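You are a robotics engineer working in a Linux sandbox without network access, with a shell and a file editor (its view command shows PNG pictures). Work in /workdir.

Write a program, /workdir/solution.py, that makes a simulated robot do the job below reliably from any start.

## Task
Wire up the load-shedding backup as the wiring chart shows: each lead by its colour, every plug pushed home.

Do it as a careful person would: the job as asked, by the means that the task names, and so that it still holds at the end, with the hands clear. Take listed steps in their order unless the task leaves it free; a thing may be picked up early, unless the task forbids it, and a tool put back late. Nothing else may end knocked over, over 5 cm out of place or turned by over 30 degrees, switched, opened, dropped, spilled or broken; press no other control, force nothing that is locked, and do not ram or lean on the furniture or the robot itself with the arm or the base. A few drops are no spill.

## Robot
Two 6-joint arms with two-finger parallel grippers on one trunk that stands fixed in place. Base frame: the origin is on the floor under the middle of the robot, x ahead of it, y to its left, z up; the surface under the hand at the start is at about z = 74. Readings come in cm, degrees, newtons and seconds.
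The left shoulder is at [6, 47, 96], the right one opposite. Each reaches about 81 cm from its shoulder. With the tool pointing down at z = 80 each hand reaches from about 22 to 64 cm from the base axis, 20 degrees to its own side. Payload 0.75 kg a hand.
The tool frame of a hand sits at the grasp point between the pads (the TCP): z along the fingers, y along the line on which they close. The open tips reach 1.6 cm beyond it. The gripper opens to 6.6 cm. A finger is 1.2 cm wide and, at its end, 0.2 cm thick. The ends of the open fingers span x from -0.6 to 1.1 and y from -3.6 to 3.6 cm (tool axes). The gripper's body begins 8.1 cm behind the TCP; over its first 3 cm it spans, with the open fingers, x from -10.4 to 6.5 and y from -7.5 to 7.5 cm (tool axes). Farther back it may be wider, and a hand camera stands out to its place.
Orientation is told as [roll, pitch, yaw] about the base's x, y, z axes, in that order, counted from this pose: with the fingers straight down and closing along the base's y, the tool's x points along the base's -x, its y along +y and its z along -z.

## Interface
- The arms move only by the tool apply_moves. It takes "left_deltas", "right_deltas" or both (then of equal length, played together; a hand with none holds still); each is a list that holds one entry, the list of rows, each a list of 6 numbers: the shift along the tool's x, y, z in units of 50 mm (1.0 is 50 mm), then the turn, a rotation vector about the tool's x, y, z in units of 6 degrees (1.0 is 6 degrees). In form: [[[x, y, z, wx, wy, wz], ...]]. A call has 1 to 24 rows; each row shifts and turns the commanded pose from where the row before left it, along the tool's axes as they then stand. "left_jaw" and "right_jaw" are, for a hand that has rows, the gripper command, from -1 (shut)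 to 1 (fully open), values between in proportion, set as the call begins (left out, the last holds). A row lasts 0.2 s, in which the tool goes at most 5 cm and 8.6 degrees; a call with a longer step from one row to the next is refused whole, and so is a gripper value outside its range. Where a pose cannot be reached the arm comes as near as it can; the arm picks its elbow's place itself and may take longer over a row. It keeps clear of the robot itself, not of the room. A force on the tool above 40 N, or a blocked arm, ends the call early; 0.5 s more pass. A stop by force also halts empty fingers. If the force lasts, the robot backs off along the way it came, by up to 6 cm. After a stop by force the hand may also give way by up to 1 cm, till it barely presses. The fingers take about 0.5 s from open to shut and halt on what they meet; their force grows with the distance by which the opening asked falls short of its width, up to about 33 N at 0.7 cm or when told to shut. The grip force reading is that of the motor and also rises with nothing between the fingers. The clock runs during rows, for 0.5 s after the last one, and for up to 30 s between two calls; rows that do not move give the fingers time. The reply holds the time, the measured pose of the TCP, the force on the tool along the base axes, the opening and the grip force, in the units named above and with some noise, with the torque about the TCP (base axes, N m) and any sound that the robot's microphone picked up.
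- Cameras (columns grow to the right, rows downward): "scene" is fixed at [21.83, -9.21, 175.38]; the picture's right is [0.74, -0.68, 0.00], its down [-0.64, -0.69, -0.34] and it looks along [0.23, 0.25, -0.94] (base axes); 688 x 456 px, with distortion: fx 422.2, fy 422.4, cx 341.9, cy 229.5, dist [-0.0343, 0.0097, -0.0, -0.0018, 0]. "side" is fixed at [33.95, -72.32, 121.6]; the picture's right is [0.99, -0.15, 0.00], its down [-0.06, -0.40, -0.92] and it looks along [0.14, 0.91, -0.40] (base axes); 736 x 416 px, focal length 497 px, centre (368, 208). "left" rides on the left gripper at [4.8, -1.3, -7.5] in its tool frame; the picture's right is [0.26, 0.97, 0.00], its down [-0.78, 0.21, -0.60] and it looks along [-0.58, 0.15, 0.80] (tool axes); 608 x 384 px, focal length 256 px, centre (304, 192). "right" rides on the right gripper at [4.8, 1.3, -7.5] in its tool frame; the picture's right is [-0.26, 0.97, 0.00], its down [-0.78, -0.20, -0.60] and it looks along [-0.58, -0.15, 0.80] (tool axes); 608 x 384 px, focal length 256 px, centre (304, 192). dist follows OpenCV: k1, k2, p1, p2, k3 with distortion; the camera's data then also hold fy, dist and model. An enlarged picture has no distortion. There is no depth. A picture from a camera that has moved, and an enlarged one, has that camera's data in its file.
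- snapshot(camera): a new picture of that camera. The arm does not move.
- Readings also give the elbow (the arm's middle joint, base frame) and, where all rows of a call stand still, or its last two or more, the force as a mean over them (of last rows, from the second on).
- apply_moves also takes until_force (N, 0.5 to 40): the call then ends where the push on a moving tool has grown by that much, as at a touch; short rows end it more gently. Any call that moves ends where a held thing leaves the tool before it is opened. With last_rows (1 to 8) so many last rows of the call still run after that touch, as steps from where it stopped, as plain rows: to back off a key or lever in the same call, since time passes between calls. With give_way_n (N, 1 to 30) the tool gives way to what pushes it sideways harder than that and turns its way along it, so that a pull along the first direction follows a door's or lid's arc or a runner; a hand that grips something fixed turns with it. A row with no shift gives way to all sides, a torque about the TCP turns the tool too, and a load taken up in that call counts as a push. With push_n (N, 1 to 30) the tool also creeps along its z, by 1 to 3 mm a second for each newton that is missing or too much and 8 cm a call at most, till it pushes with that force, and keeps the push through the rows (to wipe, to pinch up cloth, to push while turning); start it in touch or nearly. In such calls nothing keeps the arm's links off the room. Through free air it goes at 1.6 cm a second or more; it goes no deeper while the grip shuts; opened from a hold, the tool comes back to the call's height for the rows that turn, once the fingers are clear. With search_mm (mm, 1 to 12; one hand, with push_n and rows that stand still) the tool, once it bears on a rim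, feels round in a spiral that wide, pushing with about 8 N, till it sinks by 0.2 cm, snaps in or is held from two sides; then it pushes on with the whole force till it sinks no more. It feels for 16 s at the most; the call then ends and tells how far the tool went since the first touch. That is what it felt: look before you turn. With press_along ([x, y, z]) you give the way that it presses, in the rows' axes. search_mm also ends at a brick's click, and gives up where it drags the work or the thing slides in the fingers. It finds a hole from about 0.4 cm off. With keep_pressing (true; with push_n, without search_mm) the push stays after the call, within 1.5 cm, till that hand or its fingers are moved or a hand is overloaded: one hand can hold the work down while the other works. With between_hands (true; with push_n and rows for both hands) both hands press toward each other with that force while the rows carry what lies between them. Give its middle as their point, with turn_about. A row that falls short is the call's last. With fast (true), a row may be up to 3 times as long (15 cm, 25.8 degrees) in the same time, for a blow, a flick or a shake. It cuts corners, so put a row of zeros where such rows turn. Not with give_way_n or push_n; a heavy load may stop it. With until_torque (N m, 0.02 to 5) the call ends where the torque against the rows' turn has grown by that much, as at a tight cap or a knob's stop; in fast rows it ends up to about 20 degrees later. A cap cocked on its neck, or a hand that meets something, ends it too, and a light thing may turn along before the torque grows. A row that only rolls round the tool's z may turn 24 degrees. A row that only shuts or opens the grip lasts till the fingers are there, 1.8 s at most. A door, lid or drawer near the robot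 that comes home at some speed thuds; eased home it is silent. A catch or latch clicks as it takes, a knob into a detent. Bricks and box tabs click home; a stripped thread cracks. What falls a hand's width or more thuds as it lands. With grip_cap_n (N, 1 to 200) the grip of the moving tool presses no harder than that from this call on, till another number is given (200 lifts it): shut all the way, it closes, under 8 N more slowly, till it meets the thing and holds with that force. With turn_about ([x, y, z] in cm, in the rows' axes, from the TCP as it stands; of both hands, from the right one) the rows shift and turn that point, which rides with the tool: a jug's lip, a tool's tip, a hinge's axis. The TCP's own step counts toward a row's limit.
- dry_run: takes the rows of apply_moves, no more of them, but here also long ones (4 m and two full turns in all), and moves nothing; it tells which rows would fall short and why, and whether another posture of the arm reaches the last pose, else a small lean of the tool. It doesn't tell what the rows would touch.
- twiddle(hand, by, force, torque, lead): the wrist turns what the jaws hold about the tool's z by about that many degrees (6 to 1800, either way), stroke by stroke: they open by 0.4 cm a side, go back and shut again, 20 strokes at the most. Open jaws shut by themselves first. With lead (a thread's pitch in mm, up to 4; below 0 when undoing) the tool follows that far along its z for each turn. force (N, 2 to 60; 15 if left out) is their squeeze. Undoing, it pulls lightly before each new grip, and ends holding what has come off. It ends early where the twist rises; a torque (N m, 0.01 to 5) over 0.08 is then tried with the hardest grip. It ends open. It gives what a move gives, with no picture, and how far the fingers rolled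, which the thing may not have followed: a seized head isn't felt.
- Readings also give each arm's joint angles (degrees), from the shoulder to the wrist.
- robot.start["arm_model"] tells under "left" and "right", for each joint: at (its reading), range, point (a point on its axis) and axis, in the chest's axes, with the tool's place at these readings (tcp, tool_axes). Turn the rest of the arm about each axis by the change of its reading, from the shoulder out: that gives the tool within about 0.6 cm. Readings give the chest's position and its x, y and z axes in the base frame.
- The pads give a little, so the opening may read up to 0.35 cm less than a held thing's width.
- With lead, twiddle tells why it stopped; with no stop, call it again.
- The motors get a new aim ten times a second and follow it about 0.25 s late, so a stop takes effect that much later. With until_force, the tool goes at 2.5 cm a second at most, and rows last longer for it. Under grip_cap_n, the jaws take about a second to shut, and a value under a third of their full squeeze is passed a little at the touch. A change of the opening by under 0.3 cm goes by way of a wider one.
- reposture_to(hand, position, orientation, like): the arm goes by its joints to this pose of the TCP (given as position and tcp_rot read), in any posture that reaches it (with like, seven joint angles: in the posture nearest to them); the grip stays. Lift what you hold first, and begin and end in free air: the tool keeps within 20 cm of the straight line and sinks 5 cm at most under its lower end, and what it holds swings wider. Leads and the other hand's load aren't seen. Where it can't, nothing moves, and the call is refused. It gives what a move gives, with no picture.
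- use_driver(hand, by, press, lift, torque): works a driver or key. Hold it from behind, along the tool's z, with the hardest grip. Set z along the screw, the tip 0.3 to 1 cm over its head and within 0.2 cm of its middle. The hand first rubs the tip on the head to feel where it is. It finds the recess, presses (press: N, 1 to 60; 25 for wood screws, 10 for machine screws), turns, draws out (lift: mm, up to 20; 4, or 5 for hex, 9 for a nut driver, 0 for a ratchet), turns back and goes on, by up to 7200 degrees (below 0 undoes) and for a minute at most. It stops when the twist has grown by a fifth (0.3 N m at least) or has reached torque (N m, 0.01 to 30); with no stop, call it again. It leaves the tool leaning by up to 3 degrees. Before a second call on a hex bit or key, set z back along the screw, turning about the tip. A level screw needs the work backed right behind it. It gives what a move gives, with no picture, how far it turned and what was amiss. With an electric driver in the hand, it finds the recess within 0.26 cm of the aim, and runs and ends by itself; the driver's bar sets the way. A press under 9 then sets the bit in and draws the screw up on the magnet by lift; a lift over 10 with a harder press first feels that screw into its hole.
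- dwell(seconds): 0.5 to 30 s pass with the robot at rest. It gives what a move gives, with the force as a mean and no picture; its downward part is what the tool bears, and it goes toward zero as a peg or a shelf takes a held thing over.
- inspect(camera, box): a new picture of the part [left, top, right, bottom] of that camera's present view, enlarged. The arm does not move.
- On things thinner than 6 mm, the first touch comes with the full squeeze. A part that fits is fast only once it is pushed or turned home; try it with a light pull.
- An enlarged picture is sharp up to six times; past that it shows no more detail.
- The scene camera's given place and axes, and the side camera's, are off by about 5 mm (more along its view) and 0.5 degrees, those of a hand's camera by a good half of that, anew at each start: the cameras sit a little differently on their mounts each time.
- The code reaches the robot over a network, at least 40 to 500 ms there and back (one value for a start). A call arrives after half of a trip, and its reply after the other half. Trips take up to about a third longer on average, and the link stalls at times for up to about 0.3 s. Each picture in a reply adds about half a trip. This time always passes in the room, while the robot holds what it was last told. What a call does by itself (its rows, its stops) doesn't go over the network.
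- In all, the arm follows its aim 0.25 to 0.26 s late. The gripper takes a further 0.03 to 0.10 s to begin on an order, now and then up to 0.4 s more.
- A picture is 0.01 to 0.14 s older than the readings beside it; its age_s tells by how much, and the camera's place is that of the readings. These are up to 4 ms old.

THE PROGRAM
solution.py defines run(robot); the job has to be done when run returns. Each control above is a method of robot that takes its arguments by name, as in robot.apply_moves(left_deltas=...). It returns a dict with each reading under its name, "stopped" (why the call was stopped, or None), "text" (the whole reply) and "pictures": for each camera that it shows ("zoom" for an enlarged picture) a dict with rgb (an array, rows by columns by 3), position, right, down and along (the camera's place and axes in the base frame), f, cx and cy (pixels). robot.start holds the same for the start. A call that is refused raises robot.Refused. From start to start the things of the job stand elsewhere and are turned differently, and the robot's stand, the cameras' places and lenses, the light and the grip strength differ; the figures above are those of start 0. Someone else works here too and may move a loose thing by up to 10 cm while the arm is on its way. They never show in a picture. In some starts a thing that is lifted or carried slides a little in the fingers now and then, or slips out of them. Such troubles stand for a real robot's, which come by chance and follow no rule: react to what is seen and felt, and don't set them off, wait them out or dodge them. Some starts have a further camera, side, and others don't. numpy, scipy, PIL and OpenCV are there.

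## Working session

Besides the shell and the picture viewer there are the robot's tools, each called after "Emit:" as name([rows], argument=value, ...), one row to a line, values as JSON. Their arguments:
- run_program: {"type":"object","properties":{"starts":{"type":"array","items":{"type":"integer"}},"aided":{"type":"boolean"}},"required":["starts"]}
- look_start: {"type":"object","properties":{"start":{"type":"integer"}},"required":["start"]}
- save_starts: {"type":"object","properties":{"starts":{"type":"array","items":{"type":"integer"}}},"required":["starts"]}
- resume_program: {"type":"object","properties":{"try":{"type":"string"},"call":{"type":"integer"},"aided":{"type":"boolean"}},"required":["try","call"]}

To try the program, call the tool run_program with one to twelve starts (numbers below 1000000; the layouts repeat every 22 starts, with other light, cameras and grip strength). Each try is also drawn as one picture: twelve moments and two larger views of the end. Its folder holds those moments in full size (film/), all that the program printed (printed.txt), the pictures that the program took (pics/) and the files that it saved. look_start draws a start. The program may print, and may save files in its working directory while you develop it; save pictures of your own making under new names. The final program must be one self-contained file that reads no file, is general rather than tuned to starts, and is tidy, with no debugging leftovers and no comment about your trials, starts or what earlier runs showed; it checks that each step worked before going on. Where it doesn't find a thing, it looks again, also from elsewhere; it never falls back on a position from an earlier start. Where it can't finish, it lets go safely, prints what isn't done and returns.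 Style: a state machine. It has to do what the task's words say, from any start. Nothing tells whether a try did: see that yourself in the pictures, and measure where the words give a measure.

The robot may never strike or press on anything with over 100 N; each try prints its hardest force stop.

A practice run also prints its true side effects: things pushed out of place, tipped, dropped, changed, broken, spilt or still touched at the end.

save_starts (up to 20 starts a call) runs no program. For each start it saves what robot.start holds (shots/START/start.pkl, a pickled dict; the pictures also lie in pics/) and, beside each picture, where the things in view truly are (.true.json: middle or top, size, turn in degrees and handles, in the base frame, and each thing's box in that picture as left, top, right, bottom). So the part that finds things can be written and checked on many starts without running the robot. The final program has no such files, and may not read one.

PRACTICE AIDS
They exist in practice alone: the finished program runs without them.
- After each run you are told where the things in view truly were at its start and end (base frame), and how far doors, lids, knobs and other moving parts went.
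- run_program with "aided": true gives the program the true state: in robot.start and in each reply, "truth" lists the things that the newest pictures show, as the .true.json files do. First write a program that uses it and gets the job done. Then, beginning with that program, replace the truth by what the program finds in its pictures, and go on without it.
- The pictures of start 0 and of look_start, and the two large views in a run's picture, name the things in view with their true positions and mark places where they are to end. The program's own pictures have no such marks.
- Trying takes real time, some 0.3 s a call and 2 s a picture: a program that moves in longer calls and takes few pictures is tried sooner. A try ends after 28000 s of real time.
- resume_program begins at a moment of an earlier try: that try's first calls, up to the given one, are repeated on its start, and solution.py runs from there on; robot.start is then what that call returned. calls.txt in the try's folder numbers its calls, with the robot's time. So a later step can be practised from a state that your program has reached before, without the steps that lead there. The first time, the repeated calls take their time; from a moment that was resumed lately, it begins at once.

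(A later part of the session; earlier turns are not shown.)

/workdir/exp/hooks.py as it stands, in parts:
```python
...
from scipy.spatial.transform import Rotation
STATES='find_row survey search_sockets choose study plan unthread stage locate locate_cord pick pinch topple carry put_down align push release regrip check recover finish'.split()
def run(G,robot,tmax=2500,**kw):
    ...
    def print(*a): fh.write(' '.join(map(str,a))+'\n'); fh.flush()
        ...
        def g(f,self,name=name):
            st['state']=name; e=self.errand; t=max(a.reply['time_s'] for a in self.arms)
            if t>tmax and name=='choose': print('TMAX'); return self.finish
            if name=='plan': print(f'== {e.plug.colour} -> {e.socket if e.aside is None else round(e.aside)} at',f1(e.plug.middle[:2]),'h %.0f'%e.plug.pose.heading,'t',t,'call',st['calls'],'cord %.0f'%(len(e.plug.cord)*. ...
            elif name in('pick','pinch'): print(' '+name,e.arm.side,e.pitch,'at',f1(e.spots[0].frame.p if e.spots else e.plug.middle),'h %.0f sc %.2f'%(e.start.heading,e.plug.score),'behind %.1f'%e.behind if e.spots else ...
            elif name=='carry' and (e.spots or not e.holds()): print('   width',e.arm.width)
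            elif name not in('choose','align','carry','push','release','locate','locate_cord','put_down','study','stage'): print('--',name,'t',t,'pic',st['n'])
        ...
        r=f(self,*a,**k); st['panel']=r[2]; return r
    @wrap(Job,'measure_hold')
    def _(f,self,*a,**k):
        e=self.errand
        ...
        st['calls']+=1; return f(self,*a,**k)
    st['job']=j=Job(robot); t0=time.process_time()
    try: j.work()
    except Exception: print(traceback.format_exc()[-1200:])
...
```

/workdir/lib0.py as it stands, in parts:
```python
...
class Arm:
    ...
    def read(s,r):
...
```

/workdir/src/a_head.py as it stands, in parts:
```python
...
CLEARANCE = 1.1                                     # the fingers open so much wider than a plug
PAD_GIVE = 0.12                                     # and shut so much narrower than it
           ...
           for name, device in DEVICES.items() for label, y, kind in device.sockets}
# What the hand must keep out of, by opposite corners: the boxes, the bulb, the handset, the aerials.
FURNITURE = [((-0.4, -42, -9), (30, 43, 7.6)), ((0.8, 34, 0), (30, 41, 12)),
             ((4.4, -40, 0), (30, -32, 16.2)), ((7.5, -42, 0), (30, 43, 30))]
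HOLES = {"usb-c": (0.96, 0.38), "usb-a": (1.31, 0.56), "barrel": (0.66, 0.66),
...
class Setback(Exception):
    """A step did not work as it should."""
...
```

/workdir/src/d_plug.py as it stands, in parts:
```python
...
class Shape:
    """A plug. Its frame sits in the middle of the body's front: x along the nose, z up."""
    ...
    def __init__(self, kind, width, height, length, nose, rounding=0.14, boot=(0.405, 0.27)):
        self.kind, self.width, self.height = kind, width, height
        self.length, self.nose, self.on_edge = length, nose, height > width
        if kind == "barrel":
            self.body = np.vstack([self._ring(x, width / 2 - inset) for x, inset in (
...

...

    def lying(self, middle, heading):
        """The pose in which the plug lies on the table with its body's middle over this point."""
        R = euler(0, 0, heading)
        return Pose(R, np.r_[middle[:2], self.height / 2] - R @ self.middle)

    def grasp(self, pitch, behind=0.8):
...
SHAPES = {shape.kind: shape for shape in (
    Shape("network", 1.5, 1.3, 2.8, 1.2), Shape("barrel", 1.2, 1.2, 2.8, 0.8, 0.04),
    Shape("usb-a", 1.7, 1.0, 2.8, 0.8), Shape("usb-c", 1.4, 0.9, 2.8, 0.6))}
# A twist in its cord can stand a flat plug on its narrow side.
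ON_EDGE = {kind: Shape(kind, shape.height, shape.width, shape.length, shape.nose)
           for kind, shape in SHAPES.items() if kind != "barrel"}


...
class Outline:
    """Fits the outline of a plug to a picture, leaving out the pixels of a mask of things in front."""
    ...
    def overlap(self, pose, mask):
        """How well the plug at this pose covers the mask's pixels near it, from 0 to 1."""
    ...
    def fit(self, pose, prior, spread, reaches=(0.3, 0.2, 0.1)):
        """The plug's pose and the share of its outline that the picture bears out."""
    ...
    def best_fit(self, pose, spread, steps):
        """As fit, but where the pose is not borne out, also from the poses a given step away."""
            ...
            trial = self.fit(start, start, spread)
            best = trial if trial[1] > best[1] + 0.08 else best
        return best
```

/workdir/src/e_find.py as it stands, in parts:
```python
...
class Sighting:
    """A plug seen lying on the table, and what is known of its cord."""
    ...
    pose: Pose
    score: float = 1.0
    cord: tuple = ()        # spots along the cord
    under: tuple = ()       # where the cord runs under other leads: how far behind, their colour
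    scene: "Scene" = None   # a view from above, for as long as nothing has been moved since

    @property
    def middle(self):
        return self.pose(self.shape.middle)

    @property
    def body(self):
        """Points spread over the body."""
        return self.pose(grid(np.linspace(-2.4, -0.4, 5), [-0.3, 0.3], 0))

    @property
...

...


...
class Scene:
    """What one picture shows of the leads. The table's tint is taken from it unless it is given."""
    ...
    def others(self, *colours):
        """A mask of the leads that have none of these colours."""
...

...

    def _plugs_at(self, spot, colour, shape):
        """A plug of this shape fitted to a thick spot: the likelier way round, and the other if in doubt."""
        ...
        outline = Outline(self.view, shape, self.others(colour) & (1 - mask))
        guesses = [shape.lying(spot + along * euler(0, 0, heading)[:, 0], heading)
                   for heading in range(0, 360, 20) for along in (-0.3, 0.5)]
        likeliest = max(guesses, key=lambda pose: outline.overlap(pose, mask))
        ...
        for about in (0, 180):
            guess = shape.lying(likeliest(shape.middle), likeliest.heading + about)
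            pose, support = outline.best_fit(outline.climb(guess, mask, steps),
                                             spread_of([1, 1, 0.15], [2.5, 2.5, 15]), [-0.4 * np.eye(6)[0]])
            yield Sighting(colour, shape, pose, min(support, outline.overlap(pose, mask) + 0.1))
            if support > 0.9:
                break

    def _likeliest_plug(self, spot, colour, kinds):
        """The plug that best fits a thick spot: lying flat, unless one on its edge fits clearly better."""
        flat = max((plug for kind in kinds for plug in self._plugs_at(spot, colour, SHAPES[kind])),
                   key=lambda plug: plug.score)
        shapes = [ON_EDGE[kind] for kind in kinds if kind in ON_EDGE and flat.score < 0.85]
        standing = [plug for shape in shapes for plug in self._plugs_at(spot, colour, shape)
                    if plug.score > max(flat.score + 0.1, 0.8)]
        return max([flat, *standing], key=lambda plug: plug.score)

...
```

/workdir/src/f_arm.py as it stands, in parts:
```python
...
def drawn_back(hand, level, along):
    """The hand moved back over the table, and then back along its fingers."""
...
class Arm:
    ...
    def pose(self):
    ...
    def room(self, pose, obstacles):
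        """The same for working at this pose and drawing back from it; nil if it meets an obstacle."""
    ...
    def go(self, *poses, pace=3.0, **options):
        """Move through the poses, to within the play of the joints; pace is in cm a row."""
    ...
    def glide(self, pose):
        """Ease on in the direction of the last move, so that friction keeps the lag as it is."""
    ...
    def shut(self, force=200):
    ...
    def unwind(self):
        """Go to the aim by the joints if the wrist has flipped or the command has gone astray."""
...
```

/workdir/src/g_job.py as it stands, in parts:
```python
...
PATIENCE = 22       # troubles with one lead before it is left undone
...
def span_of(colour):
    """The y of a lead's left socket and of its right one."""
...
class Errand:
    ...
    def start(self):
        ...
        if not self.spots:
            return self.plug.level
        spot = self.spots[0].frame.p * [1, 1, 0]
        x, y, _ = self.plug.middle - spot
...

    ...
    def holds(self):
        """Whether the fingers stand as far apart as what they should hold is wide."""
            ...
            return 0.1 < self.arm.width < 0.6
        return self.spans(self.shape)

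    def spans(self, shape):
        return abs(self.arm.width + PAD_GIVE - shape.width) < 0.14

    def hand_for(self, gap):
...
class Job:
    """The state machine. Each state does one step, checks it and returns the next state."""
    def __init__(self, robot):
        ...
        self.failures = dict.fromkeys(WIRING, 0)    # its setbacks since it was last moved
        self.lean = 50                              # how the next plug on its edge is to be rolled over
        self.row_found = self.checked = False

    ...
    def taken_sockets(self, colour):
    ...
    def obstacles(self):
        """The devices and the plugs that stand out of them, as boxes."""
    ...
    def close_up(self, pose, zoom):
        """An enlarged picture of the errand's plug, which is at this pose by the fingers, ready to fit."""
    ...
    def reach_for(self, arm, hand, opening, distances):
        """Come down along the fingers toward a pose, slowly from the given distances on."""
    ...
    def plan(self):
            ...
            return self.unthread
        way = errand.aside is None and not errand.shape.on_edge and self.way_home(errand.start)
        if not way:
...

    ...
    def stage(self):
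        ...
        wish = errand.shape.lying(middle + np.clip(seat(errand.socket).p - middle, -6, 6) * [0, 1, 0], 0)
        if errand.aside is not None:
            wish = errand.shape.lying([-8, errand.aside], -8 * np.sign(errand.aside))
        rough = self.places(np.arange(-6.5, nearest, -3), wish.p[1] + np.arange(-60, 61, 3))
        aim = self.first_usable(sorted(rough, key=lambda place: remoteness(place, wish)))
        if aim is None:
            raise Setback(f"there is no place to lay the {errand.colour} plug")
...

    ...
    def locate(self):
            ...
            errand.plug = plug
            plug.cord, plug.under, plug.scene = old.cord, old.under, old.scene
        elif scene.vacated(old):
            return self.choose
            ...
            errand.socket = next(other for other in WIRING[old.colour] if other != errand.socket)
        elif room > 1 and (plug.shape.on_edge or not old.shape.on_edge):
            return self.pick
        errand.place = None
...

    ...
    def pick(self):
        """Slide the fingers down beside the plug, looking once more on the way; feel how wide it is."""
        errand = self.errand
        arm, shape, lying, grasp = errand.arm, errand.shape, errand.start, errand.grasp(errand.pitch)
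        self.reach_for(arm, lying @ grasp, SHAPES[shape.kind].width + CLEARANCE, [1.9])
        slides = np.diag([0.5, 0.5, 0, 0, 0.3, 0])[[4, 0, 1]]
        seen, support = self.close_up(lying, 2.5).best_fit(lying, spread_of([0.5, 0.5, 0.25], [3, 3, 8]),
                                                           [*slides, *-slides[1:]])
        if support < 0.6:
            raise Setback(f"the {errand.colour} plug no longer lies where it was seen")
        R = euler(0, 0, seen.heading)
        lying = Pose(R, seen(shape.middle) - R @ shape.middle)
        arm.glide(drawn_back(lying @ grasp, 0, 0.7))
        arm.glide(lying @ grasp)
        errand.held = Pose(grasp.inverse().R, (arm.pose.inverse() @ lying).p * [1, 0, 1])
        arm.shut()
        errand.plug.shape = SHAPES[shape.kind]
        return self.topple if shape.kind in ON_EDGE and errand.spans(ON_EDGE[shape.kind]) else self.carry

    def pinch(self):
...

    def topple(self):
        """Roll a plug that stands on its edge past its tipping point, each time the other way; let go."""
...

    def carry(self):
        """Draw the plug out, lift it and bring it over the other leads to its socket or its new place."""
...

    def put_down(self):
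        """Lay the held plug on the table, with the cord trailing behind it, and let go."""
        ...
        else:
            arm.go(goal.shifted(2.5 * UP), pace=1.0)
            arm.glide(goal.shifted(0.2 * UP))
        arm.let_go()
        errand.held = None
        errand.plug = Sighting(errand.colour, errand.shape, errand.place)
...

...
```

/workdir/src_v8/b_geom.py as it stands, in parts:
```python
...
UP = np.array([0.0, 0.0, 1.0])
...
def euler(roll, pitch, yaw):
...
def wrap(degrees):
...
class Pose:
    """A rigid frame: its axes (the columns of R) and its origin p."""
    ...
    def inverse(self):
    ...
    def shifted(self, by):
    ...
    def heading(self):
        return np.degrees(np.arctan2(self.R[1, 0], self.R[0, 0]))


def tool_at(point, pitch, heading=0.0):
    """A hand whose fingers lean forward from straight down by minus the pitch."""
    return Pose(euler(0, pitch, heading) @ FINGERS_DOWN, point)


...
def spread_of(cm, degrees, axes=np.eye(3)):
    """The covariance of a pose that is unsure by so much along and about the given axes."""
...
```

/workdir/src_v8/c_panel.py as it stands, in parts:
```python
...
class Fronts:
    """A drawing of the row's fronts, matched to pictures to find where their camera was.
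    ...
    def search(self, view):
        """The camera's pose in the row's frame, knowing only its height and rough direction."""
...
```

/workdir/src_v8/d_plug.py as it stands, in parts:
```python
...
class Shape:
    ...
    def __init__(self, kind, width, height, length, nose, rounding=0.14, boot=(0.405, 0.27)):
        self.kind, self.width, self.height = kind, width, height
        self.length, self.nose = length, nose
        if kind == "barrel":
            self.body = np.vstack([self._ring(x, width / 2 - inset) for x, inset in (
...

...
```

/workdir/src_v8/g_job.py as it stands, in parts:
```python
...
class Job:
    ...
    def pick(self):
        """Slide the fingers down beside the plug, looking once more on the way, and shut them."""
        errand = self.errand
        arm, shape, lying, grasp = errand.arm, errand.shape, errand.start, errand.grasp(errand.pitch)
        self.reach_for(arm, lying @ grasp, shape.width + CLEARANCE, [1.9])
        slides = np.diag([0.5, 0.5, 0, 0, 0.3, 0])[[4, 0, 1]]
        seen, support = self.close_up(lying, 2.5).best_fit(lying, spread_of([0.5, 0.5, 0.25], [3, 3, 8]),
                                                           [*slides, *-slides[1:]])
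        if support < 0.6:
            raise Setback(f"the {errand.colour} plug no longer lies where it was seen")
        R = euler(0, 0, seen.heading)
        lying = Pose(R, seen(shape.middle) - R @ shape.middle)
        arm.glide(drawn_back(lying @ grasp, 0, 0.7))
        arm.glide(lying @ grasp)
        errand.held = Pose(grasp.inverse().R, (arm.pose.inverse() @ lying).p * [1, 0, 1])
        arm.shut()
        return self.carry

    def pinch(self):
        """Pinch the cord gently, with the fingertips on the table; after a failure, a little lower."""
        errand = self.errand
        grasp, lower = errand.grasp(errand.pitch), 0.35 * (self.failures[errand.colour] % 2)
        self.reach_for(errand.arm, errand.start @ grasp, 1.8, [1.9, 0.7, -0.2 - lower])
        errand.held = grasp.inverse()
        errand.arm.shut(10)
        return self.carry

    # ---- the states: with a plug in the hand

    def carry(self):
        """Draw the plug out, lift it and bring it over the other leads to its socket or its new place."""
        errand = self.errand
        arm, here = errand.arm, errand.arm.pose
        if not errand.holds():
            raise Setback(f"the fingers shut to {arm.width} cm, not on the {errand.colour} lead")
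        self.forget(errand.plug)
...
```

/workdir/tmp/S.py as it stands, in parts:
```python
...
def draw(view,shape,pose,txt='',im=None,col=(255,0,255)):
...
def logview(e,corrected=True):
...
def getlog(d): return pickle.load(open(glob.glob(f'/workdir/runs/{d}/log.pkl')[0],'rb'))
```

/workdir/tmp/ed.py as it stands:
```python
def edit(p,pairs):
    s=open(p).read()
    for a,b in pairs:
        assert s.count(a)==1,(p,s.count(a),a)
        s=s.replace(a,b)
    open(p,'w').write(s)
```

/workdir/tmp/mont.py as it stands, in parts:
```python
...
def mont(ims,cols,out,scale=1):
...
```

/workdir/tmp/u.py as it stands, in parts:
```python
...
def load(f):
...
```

View /workdir/tmp/m.jpg

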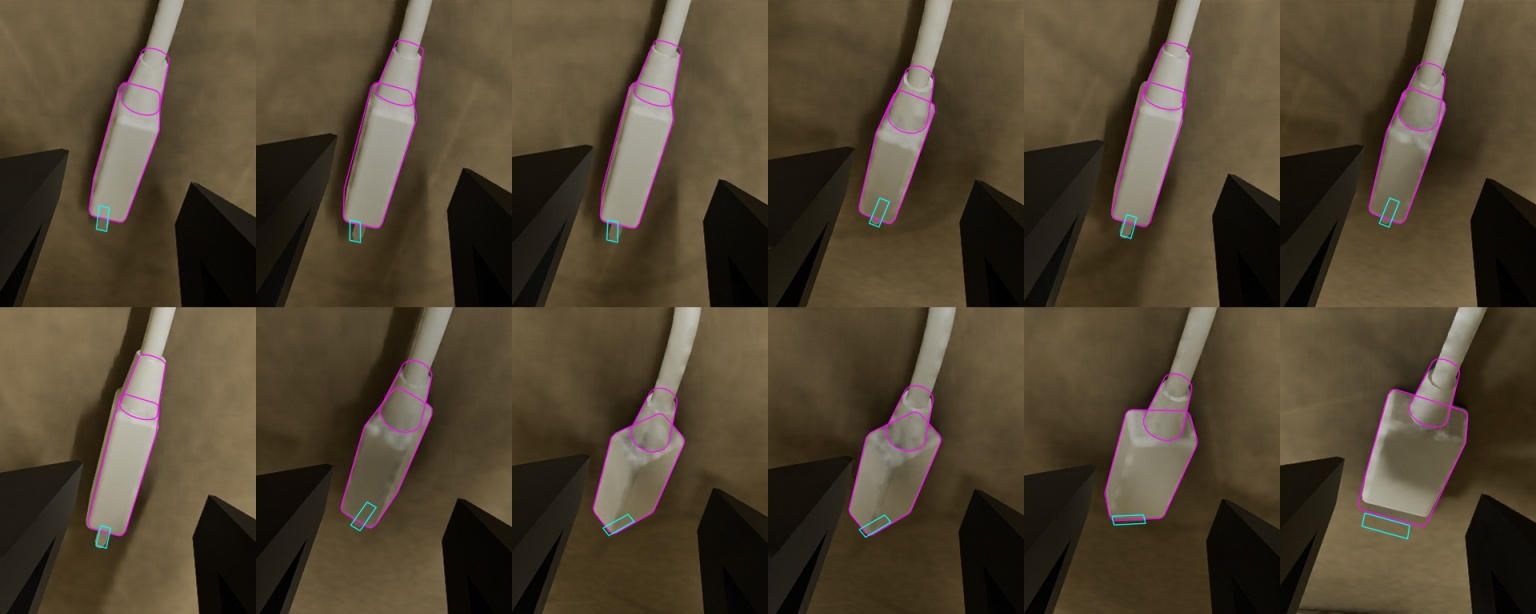

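```bash
cd /workdir && cp -r src src_v9
cat > tmp/e10.py <<'E'
import sys; sys.path.insert(0,'/workdir/tmp')
from ed import edit
edit('/workdir/src/a_head.py',[
('''# What the hand must keep out of, by opposite corners: the boxes, the bulb, the handset, the aerials.
FURNITURE = [((-0.4, -42, -9), (30, 43, 7.6)), ((0.8, 34, 0), (30, 41, 12)),
             ((4.4, -40, 0), (30, -32, 16.2)), ((7.5, -42, 0), (30, 43, 30))]''',
'''# What the hand must keep out of, by opposite corners: boxes, bulb, handset, aerials and table.
FURNITURE = [((-0.4, -42, -9), (30, 43, 7.6)), ((0.8, 34, 0), (30, 41, 12)), ((4.4, -40, 0), (30, -32, 16.2)),
             ((7.5, -42, 0), (30, 43, 30)), ((-40, -70, -20), (30, 70, -0.3))]'''),
])
edit('/workdir/src/d_plug.py',[
('''        self.length, self.nose, self.on_edge = length, nose, height > width
''','''        self.length, self.nose = length, nose
'''),
('''    def lying(self, middle, heading):
        """The pose in which the plug lies on the table with its body's middle over this point."""
        R = euler(0, 0, heading)
        return Pose(R, np.r_[middle[:2], self.height / 2] - R @ self.middle)
''','''    def lying(self, middle, heading, tilt=0.0):
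        """The pose in which the plug lies on the table with its body's middle over this point."""
        R = euler(tilt, 0, heading)
        return Pose(R, np.r_[middle[:2], -(self.body @ R[2]).min()] - R @ self.middle)

    def canted(self, pose, tilt):
        """The pose with this tilt, moved along its z till the open fingers of a grasp just clear the table."""
        R, middle = euler(tilt, 0, pose.heading), pose(self.middle)
        tip = middle[2] - np.abs(R[2, 1:]) @ [self.width + CLEARANCE + 0.4, self.height] / 2
        return Pose(R, middle - R @ (self.middle + tip / R[2, 2] * UP))
'''),
('''# A twist in its cord can stand a flat plug on its narrow side.
ON_EDGE = {kind: Shape(kind, shape.height, shape.width, shape.length, shape.nose)
           for kind, shape in SHAPES.items() if kind != "barrel"}
''',''),
('''            best = trial if trial[1] > best[1] + 0.08 else best
        return best
''','''            best = trial if trial[1] > best[1] + 0.08 else best
        return best

    def tilted_fit(self, pose):
        """As fit, for a plug near this pose that a twist in its cord may have tilted by any angle."""
        shape, spread = self.shape, spread_of([0.5, 0.5, 0.25], [12, 4, 8], euler(0, 0, pose.heading))
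        starts = [shape.lying(pose(shape.middle), pose.heading, tilt) for tilt in range(-60, 91, 30)]
        return max((self.fit(start, start, spread) for start in starts), key=lambda fit: fit[1])
'''),
])
edit('/workdir/src/e_find.py',[
('''    score: float = 1.0
''','''    score: float = 1.0
    tilt: float = 0.0       # about its length, by a twist in its cord; the pose leaves this out
'''),
('''    @property
    def level(self):
        return self.shape.lying(self.middle, self.pose.heading)
''','''    @property
    def on_edge(self):
        return abs(self.tilt) > 56

    @property
    def cant(self):
        """How far the hand leans with the plug; the fingers square up the rest of its tilt."""
        return 0.0 if self.on_edge or abs(self.tilt) < 20 else self.tilt - 15 * np.sign(self.tilt)
'''),
('''    def _plugs_at(self, spot, colour, shape):''','''    def _plugs_at(self, spot, colour, shape, tilt):'''),
('''euler(0, 0, heading)[:, 0], heading)
''','''euler(0, 0, heading)[:, 0], heading, tilt)
'''),
('''likeliest.heading + about)''','''likeliest.heading + about, tilt)'''),
('''            yield Sighting(colour, shape, pose, min(support, outline.overlap(pose, mask) + 0.1))
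''','''            score = min(support, outline.overlap(pose, mask) + 0.1)
            yield Sighting(colour, shape, Pose(euler(0, 0, pose.heading), pose.p), score, tilt)
'''),
('''        flat = max((plug for kind in kinds for plug in self._plugs_at(spot, colour, SHAPES[kind])),
                   key=lambda plug: plug.score)
        shapes = [ON_EDGE[kind] for kind in kinds if kind in ON_EDGE and flat.score < 0.85]
        standing = [plug for shape in shapes for plug in self._plugs_at(spot, colour, shape)
                    if plug.score > max(flat.score + 0.1, 0.8)]
''','''        flat = max((plug for kind in kinds for plug in self._plugs_at(spot, colour, SHAPES[kind], 0)),
                   key=lambda plug: plug.score)
        shapes = [SHAPES[kind] for kind in kinds if kind != "barrel" and flat.score < 0.85]
        standing = [plug for shape in shapes for tilt in (90, 45, -45)
                    for plug in self._plugs_at(spot, colour, shape, tilt)
                    if plug.score > max(flat.score + 0.1, 0.8)]
'''),
('''lying flat, unless one on its edge fits clearly better.''','''lying flat, unless a tilted one fits clearly better.'''),
])
edit('/workdir/src/b_geom.py',[
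('''        return np.degrees(np.arctan2(self.R[1, 0], self.R[0, 0]))
''','''        return np.degrees(np.arctan2(self.R[1, 0], self.R[0, 0]))

    @property
    def tilt(self):
        """The turn about its own x from level, either way up."""
        return wrap(2 * np.degrees(np.arctan2(self.R[2, 1], self.R[2, 2]))) / 2
'''),
])
edit('/workdir/src/g_job.py',[
('''            return self.plug.level
''','''            return self.shape.canted(self.plug.pose, self.plug.cant)
'''),
('''        return self.spans(self.shape)

    def spans(self, shape):
        return abs(self.arm.width + PAD_GIVE - shape.width) < 0.14
''','''        if self.place:
            return self.shape.height - 0.15 < self.arm.width + PAD_GIVE < self.shape.width + 0.4
        return abs(self.arm.width + PAD_GIVE - self.shape.width) < 0.14
'''),
('''        self.lean = 50                              # how''','''        self.lean = 48                              # how'''),
('''errand.aside is None and not errand.shape.on_edge and''','''errand.aside is None and not errand.plug.on_edge and'''),
('''        if errand.aside is not None:
            wish = errand.shape.lying([-8, errand.aside], -8 * np.sign(errand.aside))
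''','''        if errand.aside is not None:
            wish = errand.shape.lying([-8, errand.aside], -8 * np.sign(errand.aside))
        elif errand.plug.tilt and self.taken_sockets(errand.colour):
            wish = errand.shape.lying([-6.5, span_of(errand.colour).mean()], 0)
'''),
('''            plug.cord, plug.under, plug.scene = old.cord, old.under, old.scene
''','''            plug.cord, plug.under, plug.scene, plug.tilt = old.cord, old.under, old.scene, old.tilt
'''),
('''        elif room > 1 and (plug.shape.on_edge or not old.shape.on_edge):
''','''        elif room > 1:
'''),
('''        """Slide the fingers down beside the plug, looking once more on the way; feel how wide it is."""
        errand = self.errand
        arm, shape, lying, grasp = errand.arm, errand.shape, errand.start, errand.grasp(errand.pitch)
        self.reach_for(arm, lying @ grasp, SHAPES[shape.kind].width + CLEARANCE, [1.9])
        slides = np.diag([0.5, 0.5, 0, 0, 0.3, 0])[[4, 0, 1]]
        seen, support = self.close_up(lying, 2.5).best_fit(lying, spread_of([0.5, 0.5, 0.25], [3, 3, 8]),
                                                           [*slides, *-slides[1:]])
        if support < 0.6:
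            raise Setback(f"the {errand.colour} plug no longer lies where it was seen")
        R = euler(0, 0, seen.heading)
        lying = Pose(R, seen(shape.middle) - R @ shape.middle)
        arm.glide(drawn_back(lying @ grasp, 0, 0.7))
        arm.glide(lying @ grasp)
        errand.held = Pose(grasp.inverse().R, (arm.pose.inverse() @ lying).p * [1, 0, 1])
        arm.shut()
        errand.plug.shape = SHAPES[shape.kind]
        return self.topple if shape.kind in ON_EDGE and errand.spans(ON_EDGE[shape.kind]) else self.carry
''','''        """Slide the fingers down beside the plug, looking once more on the way, and shut them."""
        errand = self.errand
        arm, shape, plug, grasp = errand.arm, errand.shape, errand.plug, errand.grasp(errand.pitch)
        cant, start = plug.cant, errand.start
        self.reach_for(arm, start @ grasp, shape.width + CLEARANCE, [1.9])
        seen = self.see_closely(plug)
        if not errand.place and (plug.on_edge or abs(plug.cant - cant) > 8):
            self.troubles[errand.colour] += 0.3
            return self.plan if self.troubles[errand.colour] < PATIENCE else self.choose
        R = euler(0, 0, seen.heading)
        lying = Pose(R, seen(shape.middle) - R @ shape.middle)
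        if cant or plug.tilt:
            lying = shape.canted(lying, cant)
        arm.glide(drawn_back(lying @ grasp, 0, 0.7))
        arm.glide(lying @ grasp)
        errand.held = Pose(grasp.inverse().R, (arm.pose.inverse() @ lying).p * [1, 0, 1])
        arm.shut()
        return self.carry

    def see_closely(self, plug):
        """The pose of the plug that lies just beyond the fingertips; notes its tilt."""
        lying = plug.shape.lying(plug.middle, plug.pose.heading)
        outline, slides = self.close_up(lying, 2.5), np.diag([0.5, 0.5, 0, 0, 0.3, 0])[[4, 0, 1]]
        seen, support = outline.best_fit(lying, spread_of([0.5, 0.5, 0.25], [3, 3, 8]),
                                         [*slides, *-slides[1:]])
        plug.tilt = 0.0
        if support < 0.9 and plug.shape.kind != "barrel":
            tilted, tilted_support = outline.tilted_fit(lying)
            if tilted_support > max(support + 0.1, 0.8) and abs(tilted.tilt) > 12:
                seen, support, plug.tilt = tilted, tilted_support, tilted.tilt
        if support < 0.6:
            raise Setback(f"the {plug.colour} plug no longer lies where it was seen")
        return seen
'''),
('''        else:
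            arm.go(goal.shifted(2.5 * UP), pace=1.0)
            arm.glide(goal.shifted(0.2 * UP))
''','''        else:
            if errand.plug.on_edge:
                goal = self.toppling() or goal
            arm.go(goal.shifted(2.5 * UP), pace=1.0)
            arm.glide(goal.shifted(0.2 * UP))
'''),
])
s=open('/workdir/src/g_job.py').read()
a=s.index('    def topple(self):'); b=s.index('    def carry(self):')
s=s[:a]+s[b:]
s=s.replace('''    def put_down(self):''','''    def toppling(self):
        """The hand that lays a plug on its edge down past its tipping point, each time the other way."""
        errand, self.lean = self.errand, -self.lean
        hands = [errand.shape.canted(errand.place, lean) @ errand.held.inverse()
                 for lean in (self.lean, -self.lean)]
        return next((hand for hand in hands if errand.arm.room(hand, self.obstacles()) > 2), None)

    def put_down(self):''')
open('/workdir/src/g_job.py','w').write(s)
E
python3 tmp/e10.py && grep -n "\.level\|ON_EDGE\|spans" src/*.py; ./build.sh && python3 tmp/unused.py
cat > tmp/t_tilt2.py <<'E'
# false tilts on earlier pick close-ups?
from S import *
n=0; ims=[]
for d in sorted(glob.glob('/workdir/runs/02[89]_start*/log.pkl')+glob.glob('/workdir/runs/030_start*/log.pkl')):
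    L=pickle.load(open(d,'rb'))
    for e in L:
        if e['state']!='pick' or not e['fits'] or e['fits'][0][0]=='barrel': continue
        kind,R,p=e['fits'][0][:3]; sup=max(f[5] for f in e['fits']); n+=1
        if sup>=0.9: continue
        v=logview(e); shape=SHAPES[kind]; lying=Pose(R,p)
        O=Outline(v,shape,Scene(v,e['tint']).others(e['colour'],'white'))
        P,s=O.tilted_fit(lying); ok=s>max(sup+.1,.8) and abs(P.tilt)>12
        print(d.split('/')[3],e['n'],kind,'flat %.2f tilted %.2f %.0f'%(sup,s,P.tilt),'TILT' if ok else '')
        if ok or sup<.75: ims.append(draw(v,shape,P,'%s %d %.0f %.2f/%.2f'%(d.split('/')[3][9:],e['n'],P.tilt,s,sup)))
print(n); mont(ims[:24],4,'/workdir/tmp/m.jpg',0.6)
E
cd tmp && python3 t_tilt2.py
```

```text
1960 solution.py
never read: ['_', 'run']
long [434]
[]
028_start24 194 usb-a flat 0.87 tilted 0.87 0 
028_start28 34 usb-a flat 0.81 tilted 0.81 0 
028_start28 162 usb-a flat 0.87 tilted 0.87 0 
028_start29 44 network flat 0.89 tilted 1.00 1 
028_start29 156 usb-a flat 0.87 tilted 0.88 -0 
028_start29 167 usb-c flat 0.90 tilted 0.91 -1 
028_start31 78 network flat 0.87 tilted 0.87 -1 
028_start31 196 usb-a flat 0.66 tilted 0.65 -0 
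028_start31 210 usb-c flat 0.87 tilted 0.88 -8 
028_start44 167 usb-a flat 0.87 tilted 0.87 -0 
028_start64 165 usb-a flat 0.88 tilted 0.89 0 
028_start64 176 usb-c flat 0.89 tilted 0.92 -3 
029_start111 159 usb-a flat 0.81 tilted 0.79 -2 
029_start111 170 usb-c flat 0.84 tilted 0.84 0 
029_start120 166 usb-a flat 0.87 tilted 0.87 -0 
029_start121 34 usb-a flat 0.82 tilted 0.81 0 
029_start121 158 usb-a flat 0.89 tilted 0.89 -0 
029_start122 34 usb-a flat 0.87 tilted 0.87 -0 
029_start122 59 network flat 0.88 tilted 1.00 -11 
029_start123 166 usb-a flat 0.84 tilted 0.85 0 
029_start124 34 usb-a flat 0.86 tilted 0.86 -0 
029_start124 158 usb-a flat 0.88 tilted 0.88 -0 
030_start110 265 usb-a flat 0.82 tilted 0.80 -16 
030_start125 156 usb-a flat 0.86 tilted 0.86 0 
030_start126 33 usb-a flat 0.88 tilted 0.88 -0 
030_start126 162 usb-a flat 0.81 tilted 0.81 -0 
030_start127 189 usb-a flat 0.89 tilted 0.89 -0 
030_start127 233 usb-a flat 0.87 tilted 0.87 0 
030_start129 34 usb-a flat 0.88 tilted 0.88 -1 
030_start129 158 usb-a flat 0.89 tilted 0.89 0 
030_start131 31 usb-a flat 0.69 tilted 0.71 0 
030_start131 163 usb-a flat 0.88 tilted 0.88 -0 
172
```

```bash
cd /workdir && sed -i 's/"""The pose with this tilt, moved along its z till the open fingers of a grasp just clear the table."""/"""The pose with this tilt, moved along its z till the fingers of a grasp just clear the table."""/' src/d_plug.py && python3 - <<'E'
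import sys; sys.path.insert(0,'/workdir/tmp')
from ed import edit
edit('/workdir/exp/hooks.py',[
("""    st['job']=j=Job(robot); t0=time.process_time()
""","""    resumed='arm_model' not in robot.start or robot.start['time_s']>0.5
    if resumed:
        import json
        cfg=json.load(open('/workdir/exp/res.json')); s0=pickle.load(open('/workdir/shots/%d/start.pkl'%cfg['layout'],'rb')); real=robot
        rd=real.dwell(seconds=1.0); rd=dict(rd); rd['arm_model']=s0['arm_model']; rd['pictures']={s:real.snapshot(camera=s)['pictures'][s] for s in('left','right')}
        rd.setdefault('chest position',s0['chest position'])
        class Wrapped:
            start=rd
            def __getattr__(s,n): return getattr(real,n)
        robot=Wrapped(); tmax=rd['time_s']+cfg.get('dur',600)
    st['job']=j=Job(robot); t0=time.process_time()
    if resumed:
        j.home=set(G['SOCKETS'])-set(cfg['open']); j.checked=False
        for a in j.arms: a.adrift=True; a.unwind()
        if not cfg.get('check'): j.check=j.finish
"""),
("""    @wrap(Job,'measure_hold')
""","""    @wrap(Job,'see_closely')
    def _(f,self,plug):
        t=plug.tilt; r=f(self,plug)
        if t or plug.tilt: print('   TILT %.0f -> %.0f'%(t,plug.tilt),'z %.2f'%r(plug.shape.middle)[2],'pic',st['n'])
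        return r
    @wrap(Job,'toppling')
    def _(f,self):
        r=f(self); print('   toppling',r and f1(ang(r@self.errand.held))); return r
    @wrap(Job,'measure_hold')
"""),
("elif name=='carry' and (e.spots or not e.holds()):","elif name=='carry' and (e.spots or e.plug.tilt or not e.holds()):"),
("' pinch topple carry" if False else "pinch topple carry","pinch carry"),
])
E
echo '{"layout":0,"open":["LAMP USB"],"dur":500}' > exp/res.json; ./build.sh exp/dbg.py; awk '$1>=508 && $1<=545' runs/031_start132/calls.txt | awk '{printf "%s:%d%s ", $1,$2,substr($4,1,1)}'; echo; ls runs/031_start132/pics | grep png | awk -F_ '$1>=500 && $1<=590' | tr '\n' ' '; python3 -c "
import json
for n in ('563_zoom','572_left','573_zoom','575_zoom'): print(json.load(open('runs/031_start132/pics/%s.json'%n)))"
```

```text
1963 solution.py
508:856a 509:856s 510:856i 511:858a 512:860a 513:861a 514:865a 515:867a 516:869a 517:871a 518:872a 519:873s 520:873i 521:876a 522:876i 523:878a 524:878i 525:883a 526:883i 527:884i 528:886a 529:887a 530:890a 531:890i 532:890i 533:893a 534:895a 535:896a 536:900a 537:902a 538:904a 539:905a 540:907a 541:911a 542:914a 543:914i 544:916a 545:916i 
502_right.png 503_zoom.png 505_zoom.png 507_zoom.png 510_zoom.png 511_zoom.png 515_zoom.png 516_zoom.png 522_right.png 524_zoom.png 527_right.png 528_zoom.png 538_right.png 539_zoom.png 542_zoom.png 544_zoom.png 546_zoom.png 550_zoom.png 556_left.png 558_zoom.png 562_left.png 563_zoom.png 572_left.png 573_zoom.png 575_zoom.png 577_zoom.png 579_zoom.png 580_zoom.png 584_zoom.png 585_zoom.png {'position': [47.42, 32.52, 83.56], 'right': [-0.2276, 0.9675, -0.1097], 'down': [0.3957, 0.1948, 0.8975], 'along': [0.8897, 0.1609, -0.4273], 'f': 767.5, 'cx': 287.7, 'cy': 346.5, 'age_s': 0.035}
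{'position': [44.49, 32.75, 90.81], 'right': [-0.2401, 0.9662, -0.0933], 'down': [0.4137, 0.1888, 0.8906], 'along': [0.8781, 0.1752, -0.4451], 'f': 255.9, 'cx': 304.0, 'cy': 192.0, 'age_s': 0.042}
{'position': [44.48, 32.74, 90.81], 'right': [-0.2398, 0.9663, -0.0932], 'down': [0.4137, 0.1886, 0.8906], 'along': [0.8782, 0.175, -0.4451], 'f': 1023.6, 'cx': 331.6, 'cy': 540.8, 'age_s': 0.032}
{'position': [32.26, 38.13, 115.23], 'right': [-0.0704, 0.8998, 0.4306], 'down': [0.8552, -0.1679, 0.4905], 'along': [0.5135, 0.4028, -0.7576], 'f': 511.8, 'cx': 317.4, 'cy': 384.0, 'age_s': 0.042}
```

```bash
cd /workdir && sed -i "s#cfg=json.load(open('/workdir/exp/res.json'));#cfg=min(json.load(open('/workdir/exp/res.json')),key=lambda c:abs(c['t']-robot.start['time_s']));#" exp/hooks.py && echo '[{"t":876,"layout":0,"open":["LAMP USB"],"dur":500},{"t":1065,"layout":17,"open":["LAMP USB"],"dur":500},{"t":590,"layout":16,"open":["ROUTER WAN"],"dur":500}]' > exp/res.json; sed -n 650,660p runs/030_start127/calls.txt
```

```text
650 1059.6 s apply_moves
651 1061.1 s apply_moves
652 1063.0 s apply_moves
653 1063.1 s snapshot
654 1063.5 s inspect
655 1067.0 s apply_moves
656 1067.2 s inspect
657 1068.5 s apply_moves
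658 1068.7 s inspect
659 1072.6 s apply_moves
660 1072.8 s inspect
```

Emit:
resume_program(try="031_start132", call=521)

```text
start 132: the program ran to its end; ended at 915 s after 32 calls; force stops 1, the hardest at 40 N; side effects: none; picture: runs/032_start132/film.png
truly, at the start (base frame, cm): blue lead middle [36.6, 37.5, 74.2]; blue plug middle [47.6, 43.4, 74.6], turned -83.0 degrees; blue plug middle [48.7, 34.3, 74.6], turned -83.0 degrees; white lead middle [35.6, 20.7, 74.2]; white plug middle [44.6, 27.9, 74.4], turned -81.0 degrees; white plug middle [48.9, 19.3, 74.5], turned -75.0 degrees; red lead middle [29.7, 18.4, 74.3]; red plug middle [40.6, 23.7, 74.6], turned -85.0 degrees; red plug middle [41.7, 16.6, 74.6], turned -77.0 degrees; green lead middle [38.1, -7.3, 74.3]; green plug middle [49.1, -1.1, 74.6], turned -82.0 degrees; green plug middle [50.4, -10.2, 74.6], turned -82.0 degrees; yellow lead middle [36.9, -12.3, 74.3]; yellow plug middle [48.2, -6.5, 74.6], turned -84.0 degrees; yellow plug middle [49.1, -15.6, 74.6], turned -84.0 degrees
truly, at the end (base frame, cm): blue lead middle [46.6, 20.1, 75.8]; blue plug middle [57.6, 28.5, 77.8], turned -90.0 degrees; blue plug middle [57.6, 12.0, 77.8], turned -90.0 degrees; white lead middle [44.5, 38.4, 76.9]; white plug middle [46.4, 51.8, 74.7], turned -44.0 degrees; white plug middle [57.6, 34.5, 77.8], turned 90.0 degrees; red lead middle [48.0, 9.4, 75.8]; red plug middle [57.6, 22.5, 77.8], turned -90.0 degrees; red plug middle [57.6, -3.6, 77.8], turned -87.0 degrees; green lead middle [46.3, -21.0, 75.8]; green plug middle [57.8, -15.5, 77.8], turned -90.0 degrees; green plug middle [57.8, -27.0, 77.8], turned -90.0 degrees; yellow lead middle [46.5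, -1.6, 75.7]; yellow plug middle [57.8, 6.0, 77.8], turned -90.0 degrees; yellow plug middle [57.8, -9.5, 77.8], turned -90.0 degrees
```

```bash
cd /workdir; ls runs | tail -3; cat runs/032_start132/trace.txt; ls runs/032_start132 runs/032_start132/dbg; cat runs/032_start132/printed.txt; tail -35 runs/032_start132/calls.txt | awk '{printf "%s:%d%s ", $1,$2,substr($4,1,1)}'
```

```text
031_start132
031_start148
032_start132
   unwound [0.01 -0.01 0.01 0.00 0.00 0.00] lag [-0.01 0.01 -0.01 0.00 0.00 0.00] 1.7s None
   unwound [-0.01 -0.01 -0.01 0.00 0.00 -0.00] lag [0.01 0.01 0.01 -0.00 -0.00 0.00] 2.7s None
-- find_row t 881.0 pic 0
Cannot go on: the right camera does not show the row of devices.
-- finish t 910.0 pic 9
Not done: the white lead is not plugged into LAMP USB.
END t 914.5 pics 9 cpu 8 home 9
runs/032_start132:
calls.txt
dbg
film
film.png
log.pkl
pics
printed.txt
solution.py
trace.txt

runs/032_start132/dbg:
001.jpg
002.jpg
003.jpg
004.jpg
005.jpg
006.jpg
007.jpg
008.jpg
009.jpg
519:873s 520:873i 521:876a 522:878d 523:878s 524:878s 525:880r 526:881r 527:882a 528:883a 529:884a 530:885i 531:886a 532:886i 533:887a 534:887i 535:889a 536:889i 537:891a 538:892s 539:892s 540:896a 541:898a 542:898s 543:899s 544:902a 545:902s 546:902s 547:906a 548:906s 549:906s 550:910a 551:910s 552:910s 553:914a 
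```

```bash
cd /workdir && python3 tmp/mont.py tmp/m.jpg 3 0.7 runs/032_start132/dbg/00[5-9].jpg && cat > tmp/t_r.py <<'E'
from S import *
L=getlog('032_start132'); F=Fronts()
for e in L[4:]:
    v=logview(e,False); r=F.search(v); print(e['n'],e['side'],r[2],r[0].p-e['p'])
E
cd tmp && python3 t_r.py; sed -n '/def search/,$p' ../src/c_panel.py
```

```text
5 left 47 [-4.30 -8.22 -0.36]
6 right 19 [-3.83 -9.64  0.01]
7 right 20 [-3.56 -9.74  0.43]
8 right 17 [-4.02 -9.51 -0.15]
9 right 12 [-4.00 -9.62 -0.27]
    def search(self, view):
        """The camera's pose in the row's frame, knowing only its height and rough direction."""
        scale, margin, guesses = 6, 14.0, []
        sheet = cv2.GaussianBlur(self._shrunk(self.sheet, self.SCALE // scale), (0, 0), 0.6)
        for distance in np.geomspace(14, 52, 24):
            pose = Pose(view.pose.R, [-distance, *view.pose.p[1:]])
            flat = self._flattened(view, pose, scale, margin)[9 * scale:-9 * scale]
            for device in DEVICES.values():
                if len(device.sockets) < 2:
                    continue
                rows, columns = self._window(device.y, 3.3, device.width - 2, 5.4, scale)
                score = likeness(flat, sheet[rows, columns], 12)
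                r, c = np.unravel_index(score.argmax(), score.shape)
                lower = (r - rows.start) / scale + 9 - margin
                tilt = (np.arctan2(pose.p[2] - 3 + lower, distance)
                        - np.arctan2(pose.p[2] - 3, distance))
                shift = (c - columns.start) / scale - margin
                guesses.append((score[r, c], pose.nudged(np.array([0, shift, 0, 0, -tilt, 0]))))
        guesses.sort(key=lambda guess: -guess[0])
        fits = [self.fit(view, pose, pose, spread_of([4, 4, 1], 4), (1.4, 1.0, 0.4, 0.2))
                for _, pose in guesses[:4]]
        return max(fits, key=lambda fit: fit[2])
```

View /workdir/tmp/m.jpg

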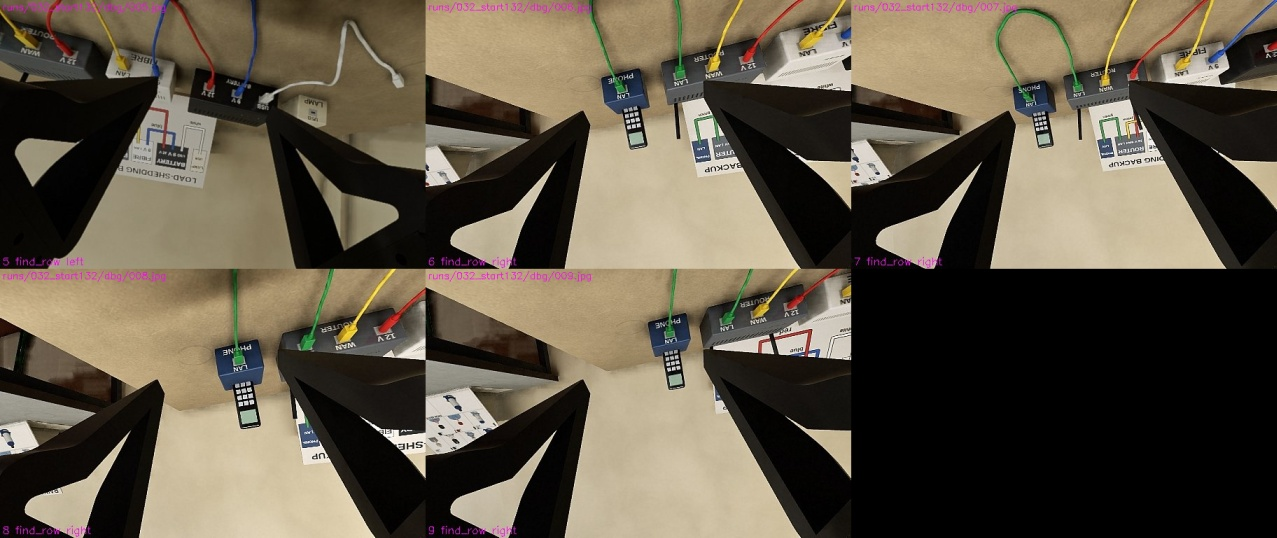

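```bash
cd /workdir/tmp && cat > t_r.py <<'E'
from S import *
for d in sorted(glob.glob('/workdir/runs/02[789]_start*/log.pkl')+glob.glob('/workdir/runs/030_start*/log.pkl')):
    L=pickle.load(open(d,'rb'))
    E=[e for e in L if e['state']=='find_row']
    print(d.split('/')[3],[(e['side'][0],e.get('agree')) for e in E if e['f']<300],len(E))
E
python3 t_r.py
```

```text
027_start22 [('l', 85), ('r', 75)] 6
027_start25 [('l', 73), ('r', 60)] 6
027_start26 [('l', 65), ('r', 57)] 6
027_start30 [('l', 54), ('r', 70)] 8
027_start40 [('l', 68), ('r', 64)] 6
027_start42 [('l', 64), ('r', 62)] 7
028_start24 [('l', 63), ('r', 72)] 7
028_start28 [('l', 70), ('r', 69)] 6
028_start29 [('l', 61), ('r', 71)] 6
028_start31 [('l', 69), ('r', 67)] 7
028_start44 [('l', 83), ('r', 71)] 6
028_start64 [('l', 66), ('r', 57)] 6
029_start111 [('l', 46), ('r', 80)] 6
029_start120 [('l', 66), ('r', 72)] 6
029_start121 [('l', 62), ('r', 64)] 6
029_start122 [('l', 66), ('r', 80)] 6
029_start123 [('l', 61), ('r', 81)] 6
029_start124 [('l', 49), ('r', 61)] 6
030_start110 [('l', 79), ('r', 71)] 6
030_start125 [('l', 56), ('r', 74)] 6
030_start126 [('l', 51), ('r', 70)] 8
030_start127 [('l', 50), ('r', 85)] 6
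030_start129 [('l', 61), ('r', 65)] 6
030_start131 [('l', 63), ('r', 54)] 6
```

```bash
cd /workdir && python3 - <<'E'
import sys; sys.path.insert(0,'/workdir/tmp')
from ed import edit
edit('/workdir/exp/hooks.py',[
("""        for a in j.arms: a.adrift=True; a.unwind()
""","""        for a in j.arms: a.adrift=True; a.unwind()
        @wrap(Fronts,'search')
        def _(f,self,v): r=f(self,v); return r[0],r[1],r[2]*2
"""),
])
E
```

```text
(no output)
```

Emit:
resume_program(try="031_start132", call=521)

```text
start 132: the program ran to its end; ended at 1107 s after 132 calls; force stops 0; side effects: none; picture: runs/033_start132/film.png
truly, at the start (base frame, cm): blue lead middle [36.6, 37.5, 74.2]; blue plug middle [47.6, 43.4, 74.6], turned -83.0 degrees; blue plug middle [48.7, 34.3, 74.6], turned -83.0 degrees; white lead middle [35.6, 20.7, 74.2]; white plug middle [44.6, 27.9, 74.4], turned -81.0 degrees; white plug middle [48.9, 19.3, 74.5], turned -75.0 degrees; red lead middle [29.7, 18.4, 74.3]; red plug middle [40.6, 23.7, 74.6], turned -85.0 degrees; red plug middle [41.7, 16.6, 74.6], turned -77.0 degrees; green lead middle [38.1, -7.3, 74.3]; green plug middle [49.1, -1.1, 74.6], turned -82.0 degrees; green plug middle [50.4, -10.2, 74.6], turned -82.0 degrees; yellow lead middle [36.9, -12.3, 74.3]; yellow plug middle [48.2, -6.5, 74.6], turned -84.0 degrees; yellow plug middle [49.1, -15.6, 74.6], turned -84.0 degrees
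truly, at the end (base frame, cm): blue lead middle [46.6, 20.1, 75.8]; blue plug middle [57.6, 28.5, 77.8], turned -90.0 degrees; blue plug middle [57.6, 12.0, 77.8], turned -90.0 degrees; white lead middle [48.6, 38.4, 76.2]; white plug middle [57.5, 46.5, 77.8], turned 90.0 degrees; white plug middle [57.6, 34.5, 77.8], turned 90.0 degrees; red lead middle [48.0, 9.4, 75.8]; red plug middle [57.6, 22.5, 77.8], turned -90.0 degrees; red plug middle [57.6, -3.6, 77.8], turned -87.0 degrees; green lead middle [46.3, -21.0, 75.8]; green plug middle [57.8, -15.5, 77.8], turned -90.0 degrees; green plug middle [57.8, -27.0, 77.8], turned -90.0 degrees; yellow lead middle [46.5, -1.6, 75.7]; yellow plug middle [57.8, 6.0, 77.8], turned -90.0 degrees; yellow plug middle [57.8, -9.5, 77.8], turned -90.0 degrees
```

```bash
cd /workdir; cat runs/033_start132/trace.txt; python3 tmp/mont.py tmp/m.jpg 5 0.45 $(ls runs/033_start132/dbg/*.jpg | tail -n +9 | head -30)
```

```text
   unwound [0.02 -0.01 0.01 0.00 0.00 -0.00] lag [-0.02 0.01 -0.01 -0.00 -0.00 0.00] 1.7s None
   unwound [-0.01 -0.01 -0.01 0.00 0.00 0.00] lag [0.01 0.01 0.01 -0.00 -0.00 -0.00] 2.6s None
-- find_row t 880.9 pic 0
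-- survey t 898.5 pic 6
== white -> LAMP USB at [-12.3 44.2] h 66 t 926.1 call 39 cord 25 under  pic 18
 pick left -16 at [-12.9 43.3 0.5] h 66 sc 0.99  SHIFT to [-5.1 32.5] h 0 pic 22
   close s0.63 [0.32 -0.60 -0.15] [2.0 -2.3 -0.3] pic 23
   TILT 90 -> -83 z 0.37 pic 23
   width 0.78
   toppling [-48.0 0.0 0.0]
== white -> LAMP USB at [-6.6 35.0] h 70 t 972.5 call 61 cord 25 under [(18, 'blue'), (23, 'blue'), (24, 'blue')] pic 26
-- unthread t 972.5 pic 26
   cord ('[-0.00 -0.48]', 'clutter 0.00') behind 25.4 pic 27
 pinch left -8 at [-15.9 18.9 0.2] h 60 sc 1.00 behind 25.4 SHIFT to [-9.4 42.3] h 85 pic 27
   width 0.3
== white -> LAMP USB at [-6.3 37.0] h 74 t 1015.0 call 80 cord 25 under  pic 30
 pick left -28 at [-6.9 36.0 0.3] h 75 sc 1.00   pic 31
   close s0.83 [-0.17 -0.41 0.07] [0.8 -6.2 -0.4] pic 32
   bear n19 [-0.05 0.34 0.32] pic 33
   hold s0.79 [-0.15 -0.02 -0.03] pitch -5 nose [-4.29 -0.18 -0.38] [-0.1 -4.8 -0.2] pic 34
   bear n7 [-0.07 -0.10 0.12] pic 35
   hold s0.79 [-0.15 -0.00 -0.14] pitch -2 nose [-1.26 -0.06 -0.06] [-0.1 3.1 0.7] pic 36
   press (20, 6) from [-0.59 0.02 -0.41] went [0.65 1.28 -0.20] no 14s q45 [-1.6 25.1]  
   hold s0.82 [-0.21 -0.00 0.05] pitch -11 nose [-0.06 1.28 -0.38] [0.3 -5.0 -0.3] pic 37
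   unwound [-0.56 -0.09 -0.78 -0.00 -0.01 0.00] lag [0.52 -0.11 1.67 0.00 -0.04 0.00] 1.0s None
   bear n19 [0.07 0.10 -0.09] pic 38
   hold s0.88 [-0.20 0.00 0.06] pitch -12 nose [-4.10 -0.05 -0.55] [-0.0 -0.6 -0.1] pic 39
   bear n9 [-0.05 -0.15 0.14] pic 40
   hold s0.93 [-0.20 0.01 0.06] pitch -12 nose [-1.37 -0.25 0.02] [-0.1 0.5 -0.1] pic 41
   press (20, 8) from [-0.20 0.05 -0.00] went [0.90 -0.08 -0.05] SNAP 4s q45 [-2.1 40.8]  
   gap LAMP USB 0.00 n18 s0.88 pic 43
-- finish t 1103.1 pic 43
END t 1106.7 pics 43 cpu 28 home 10
```

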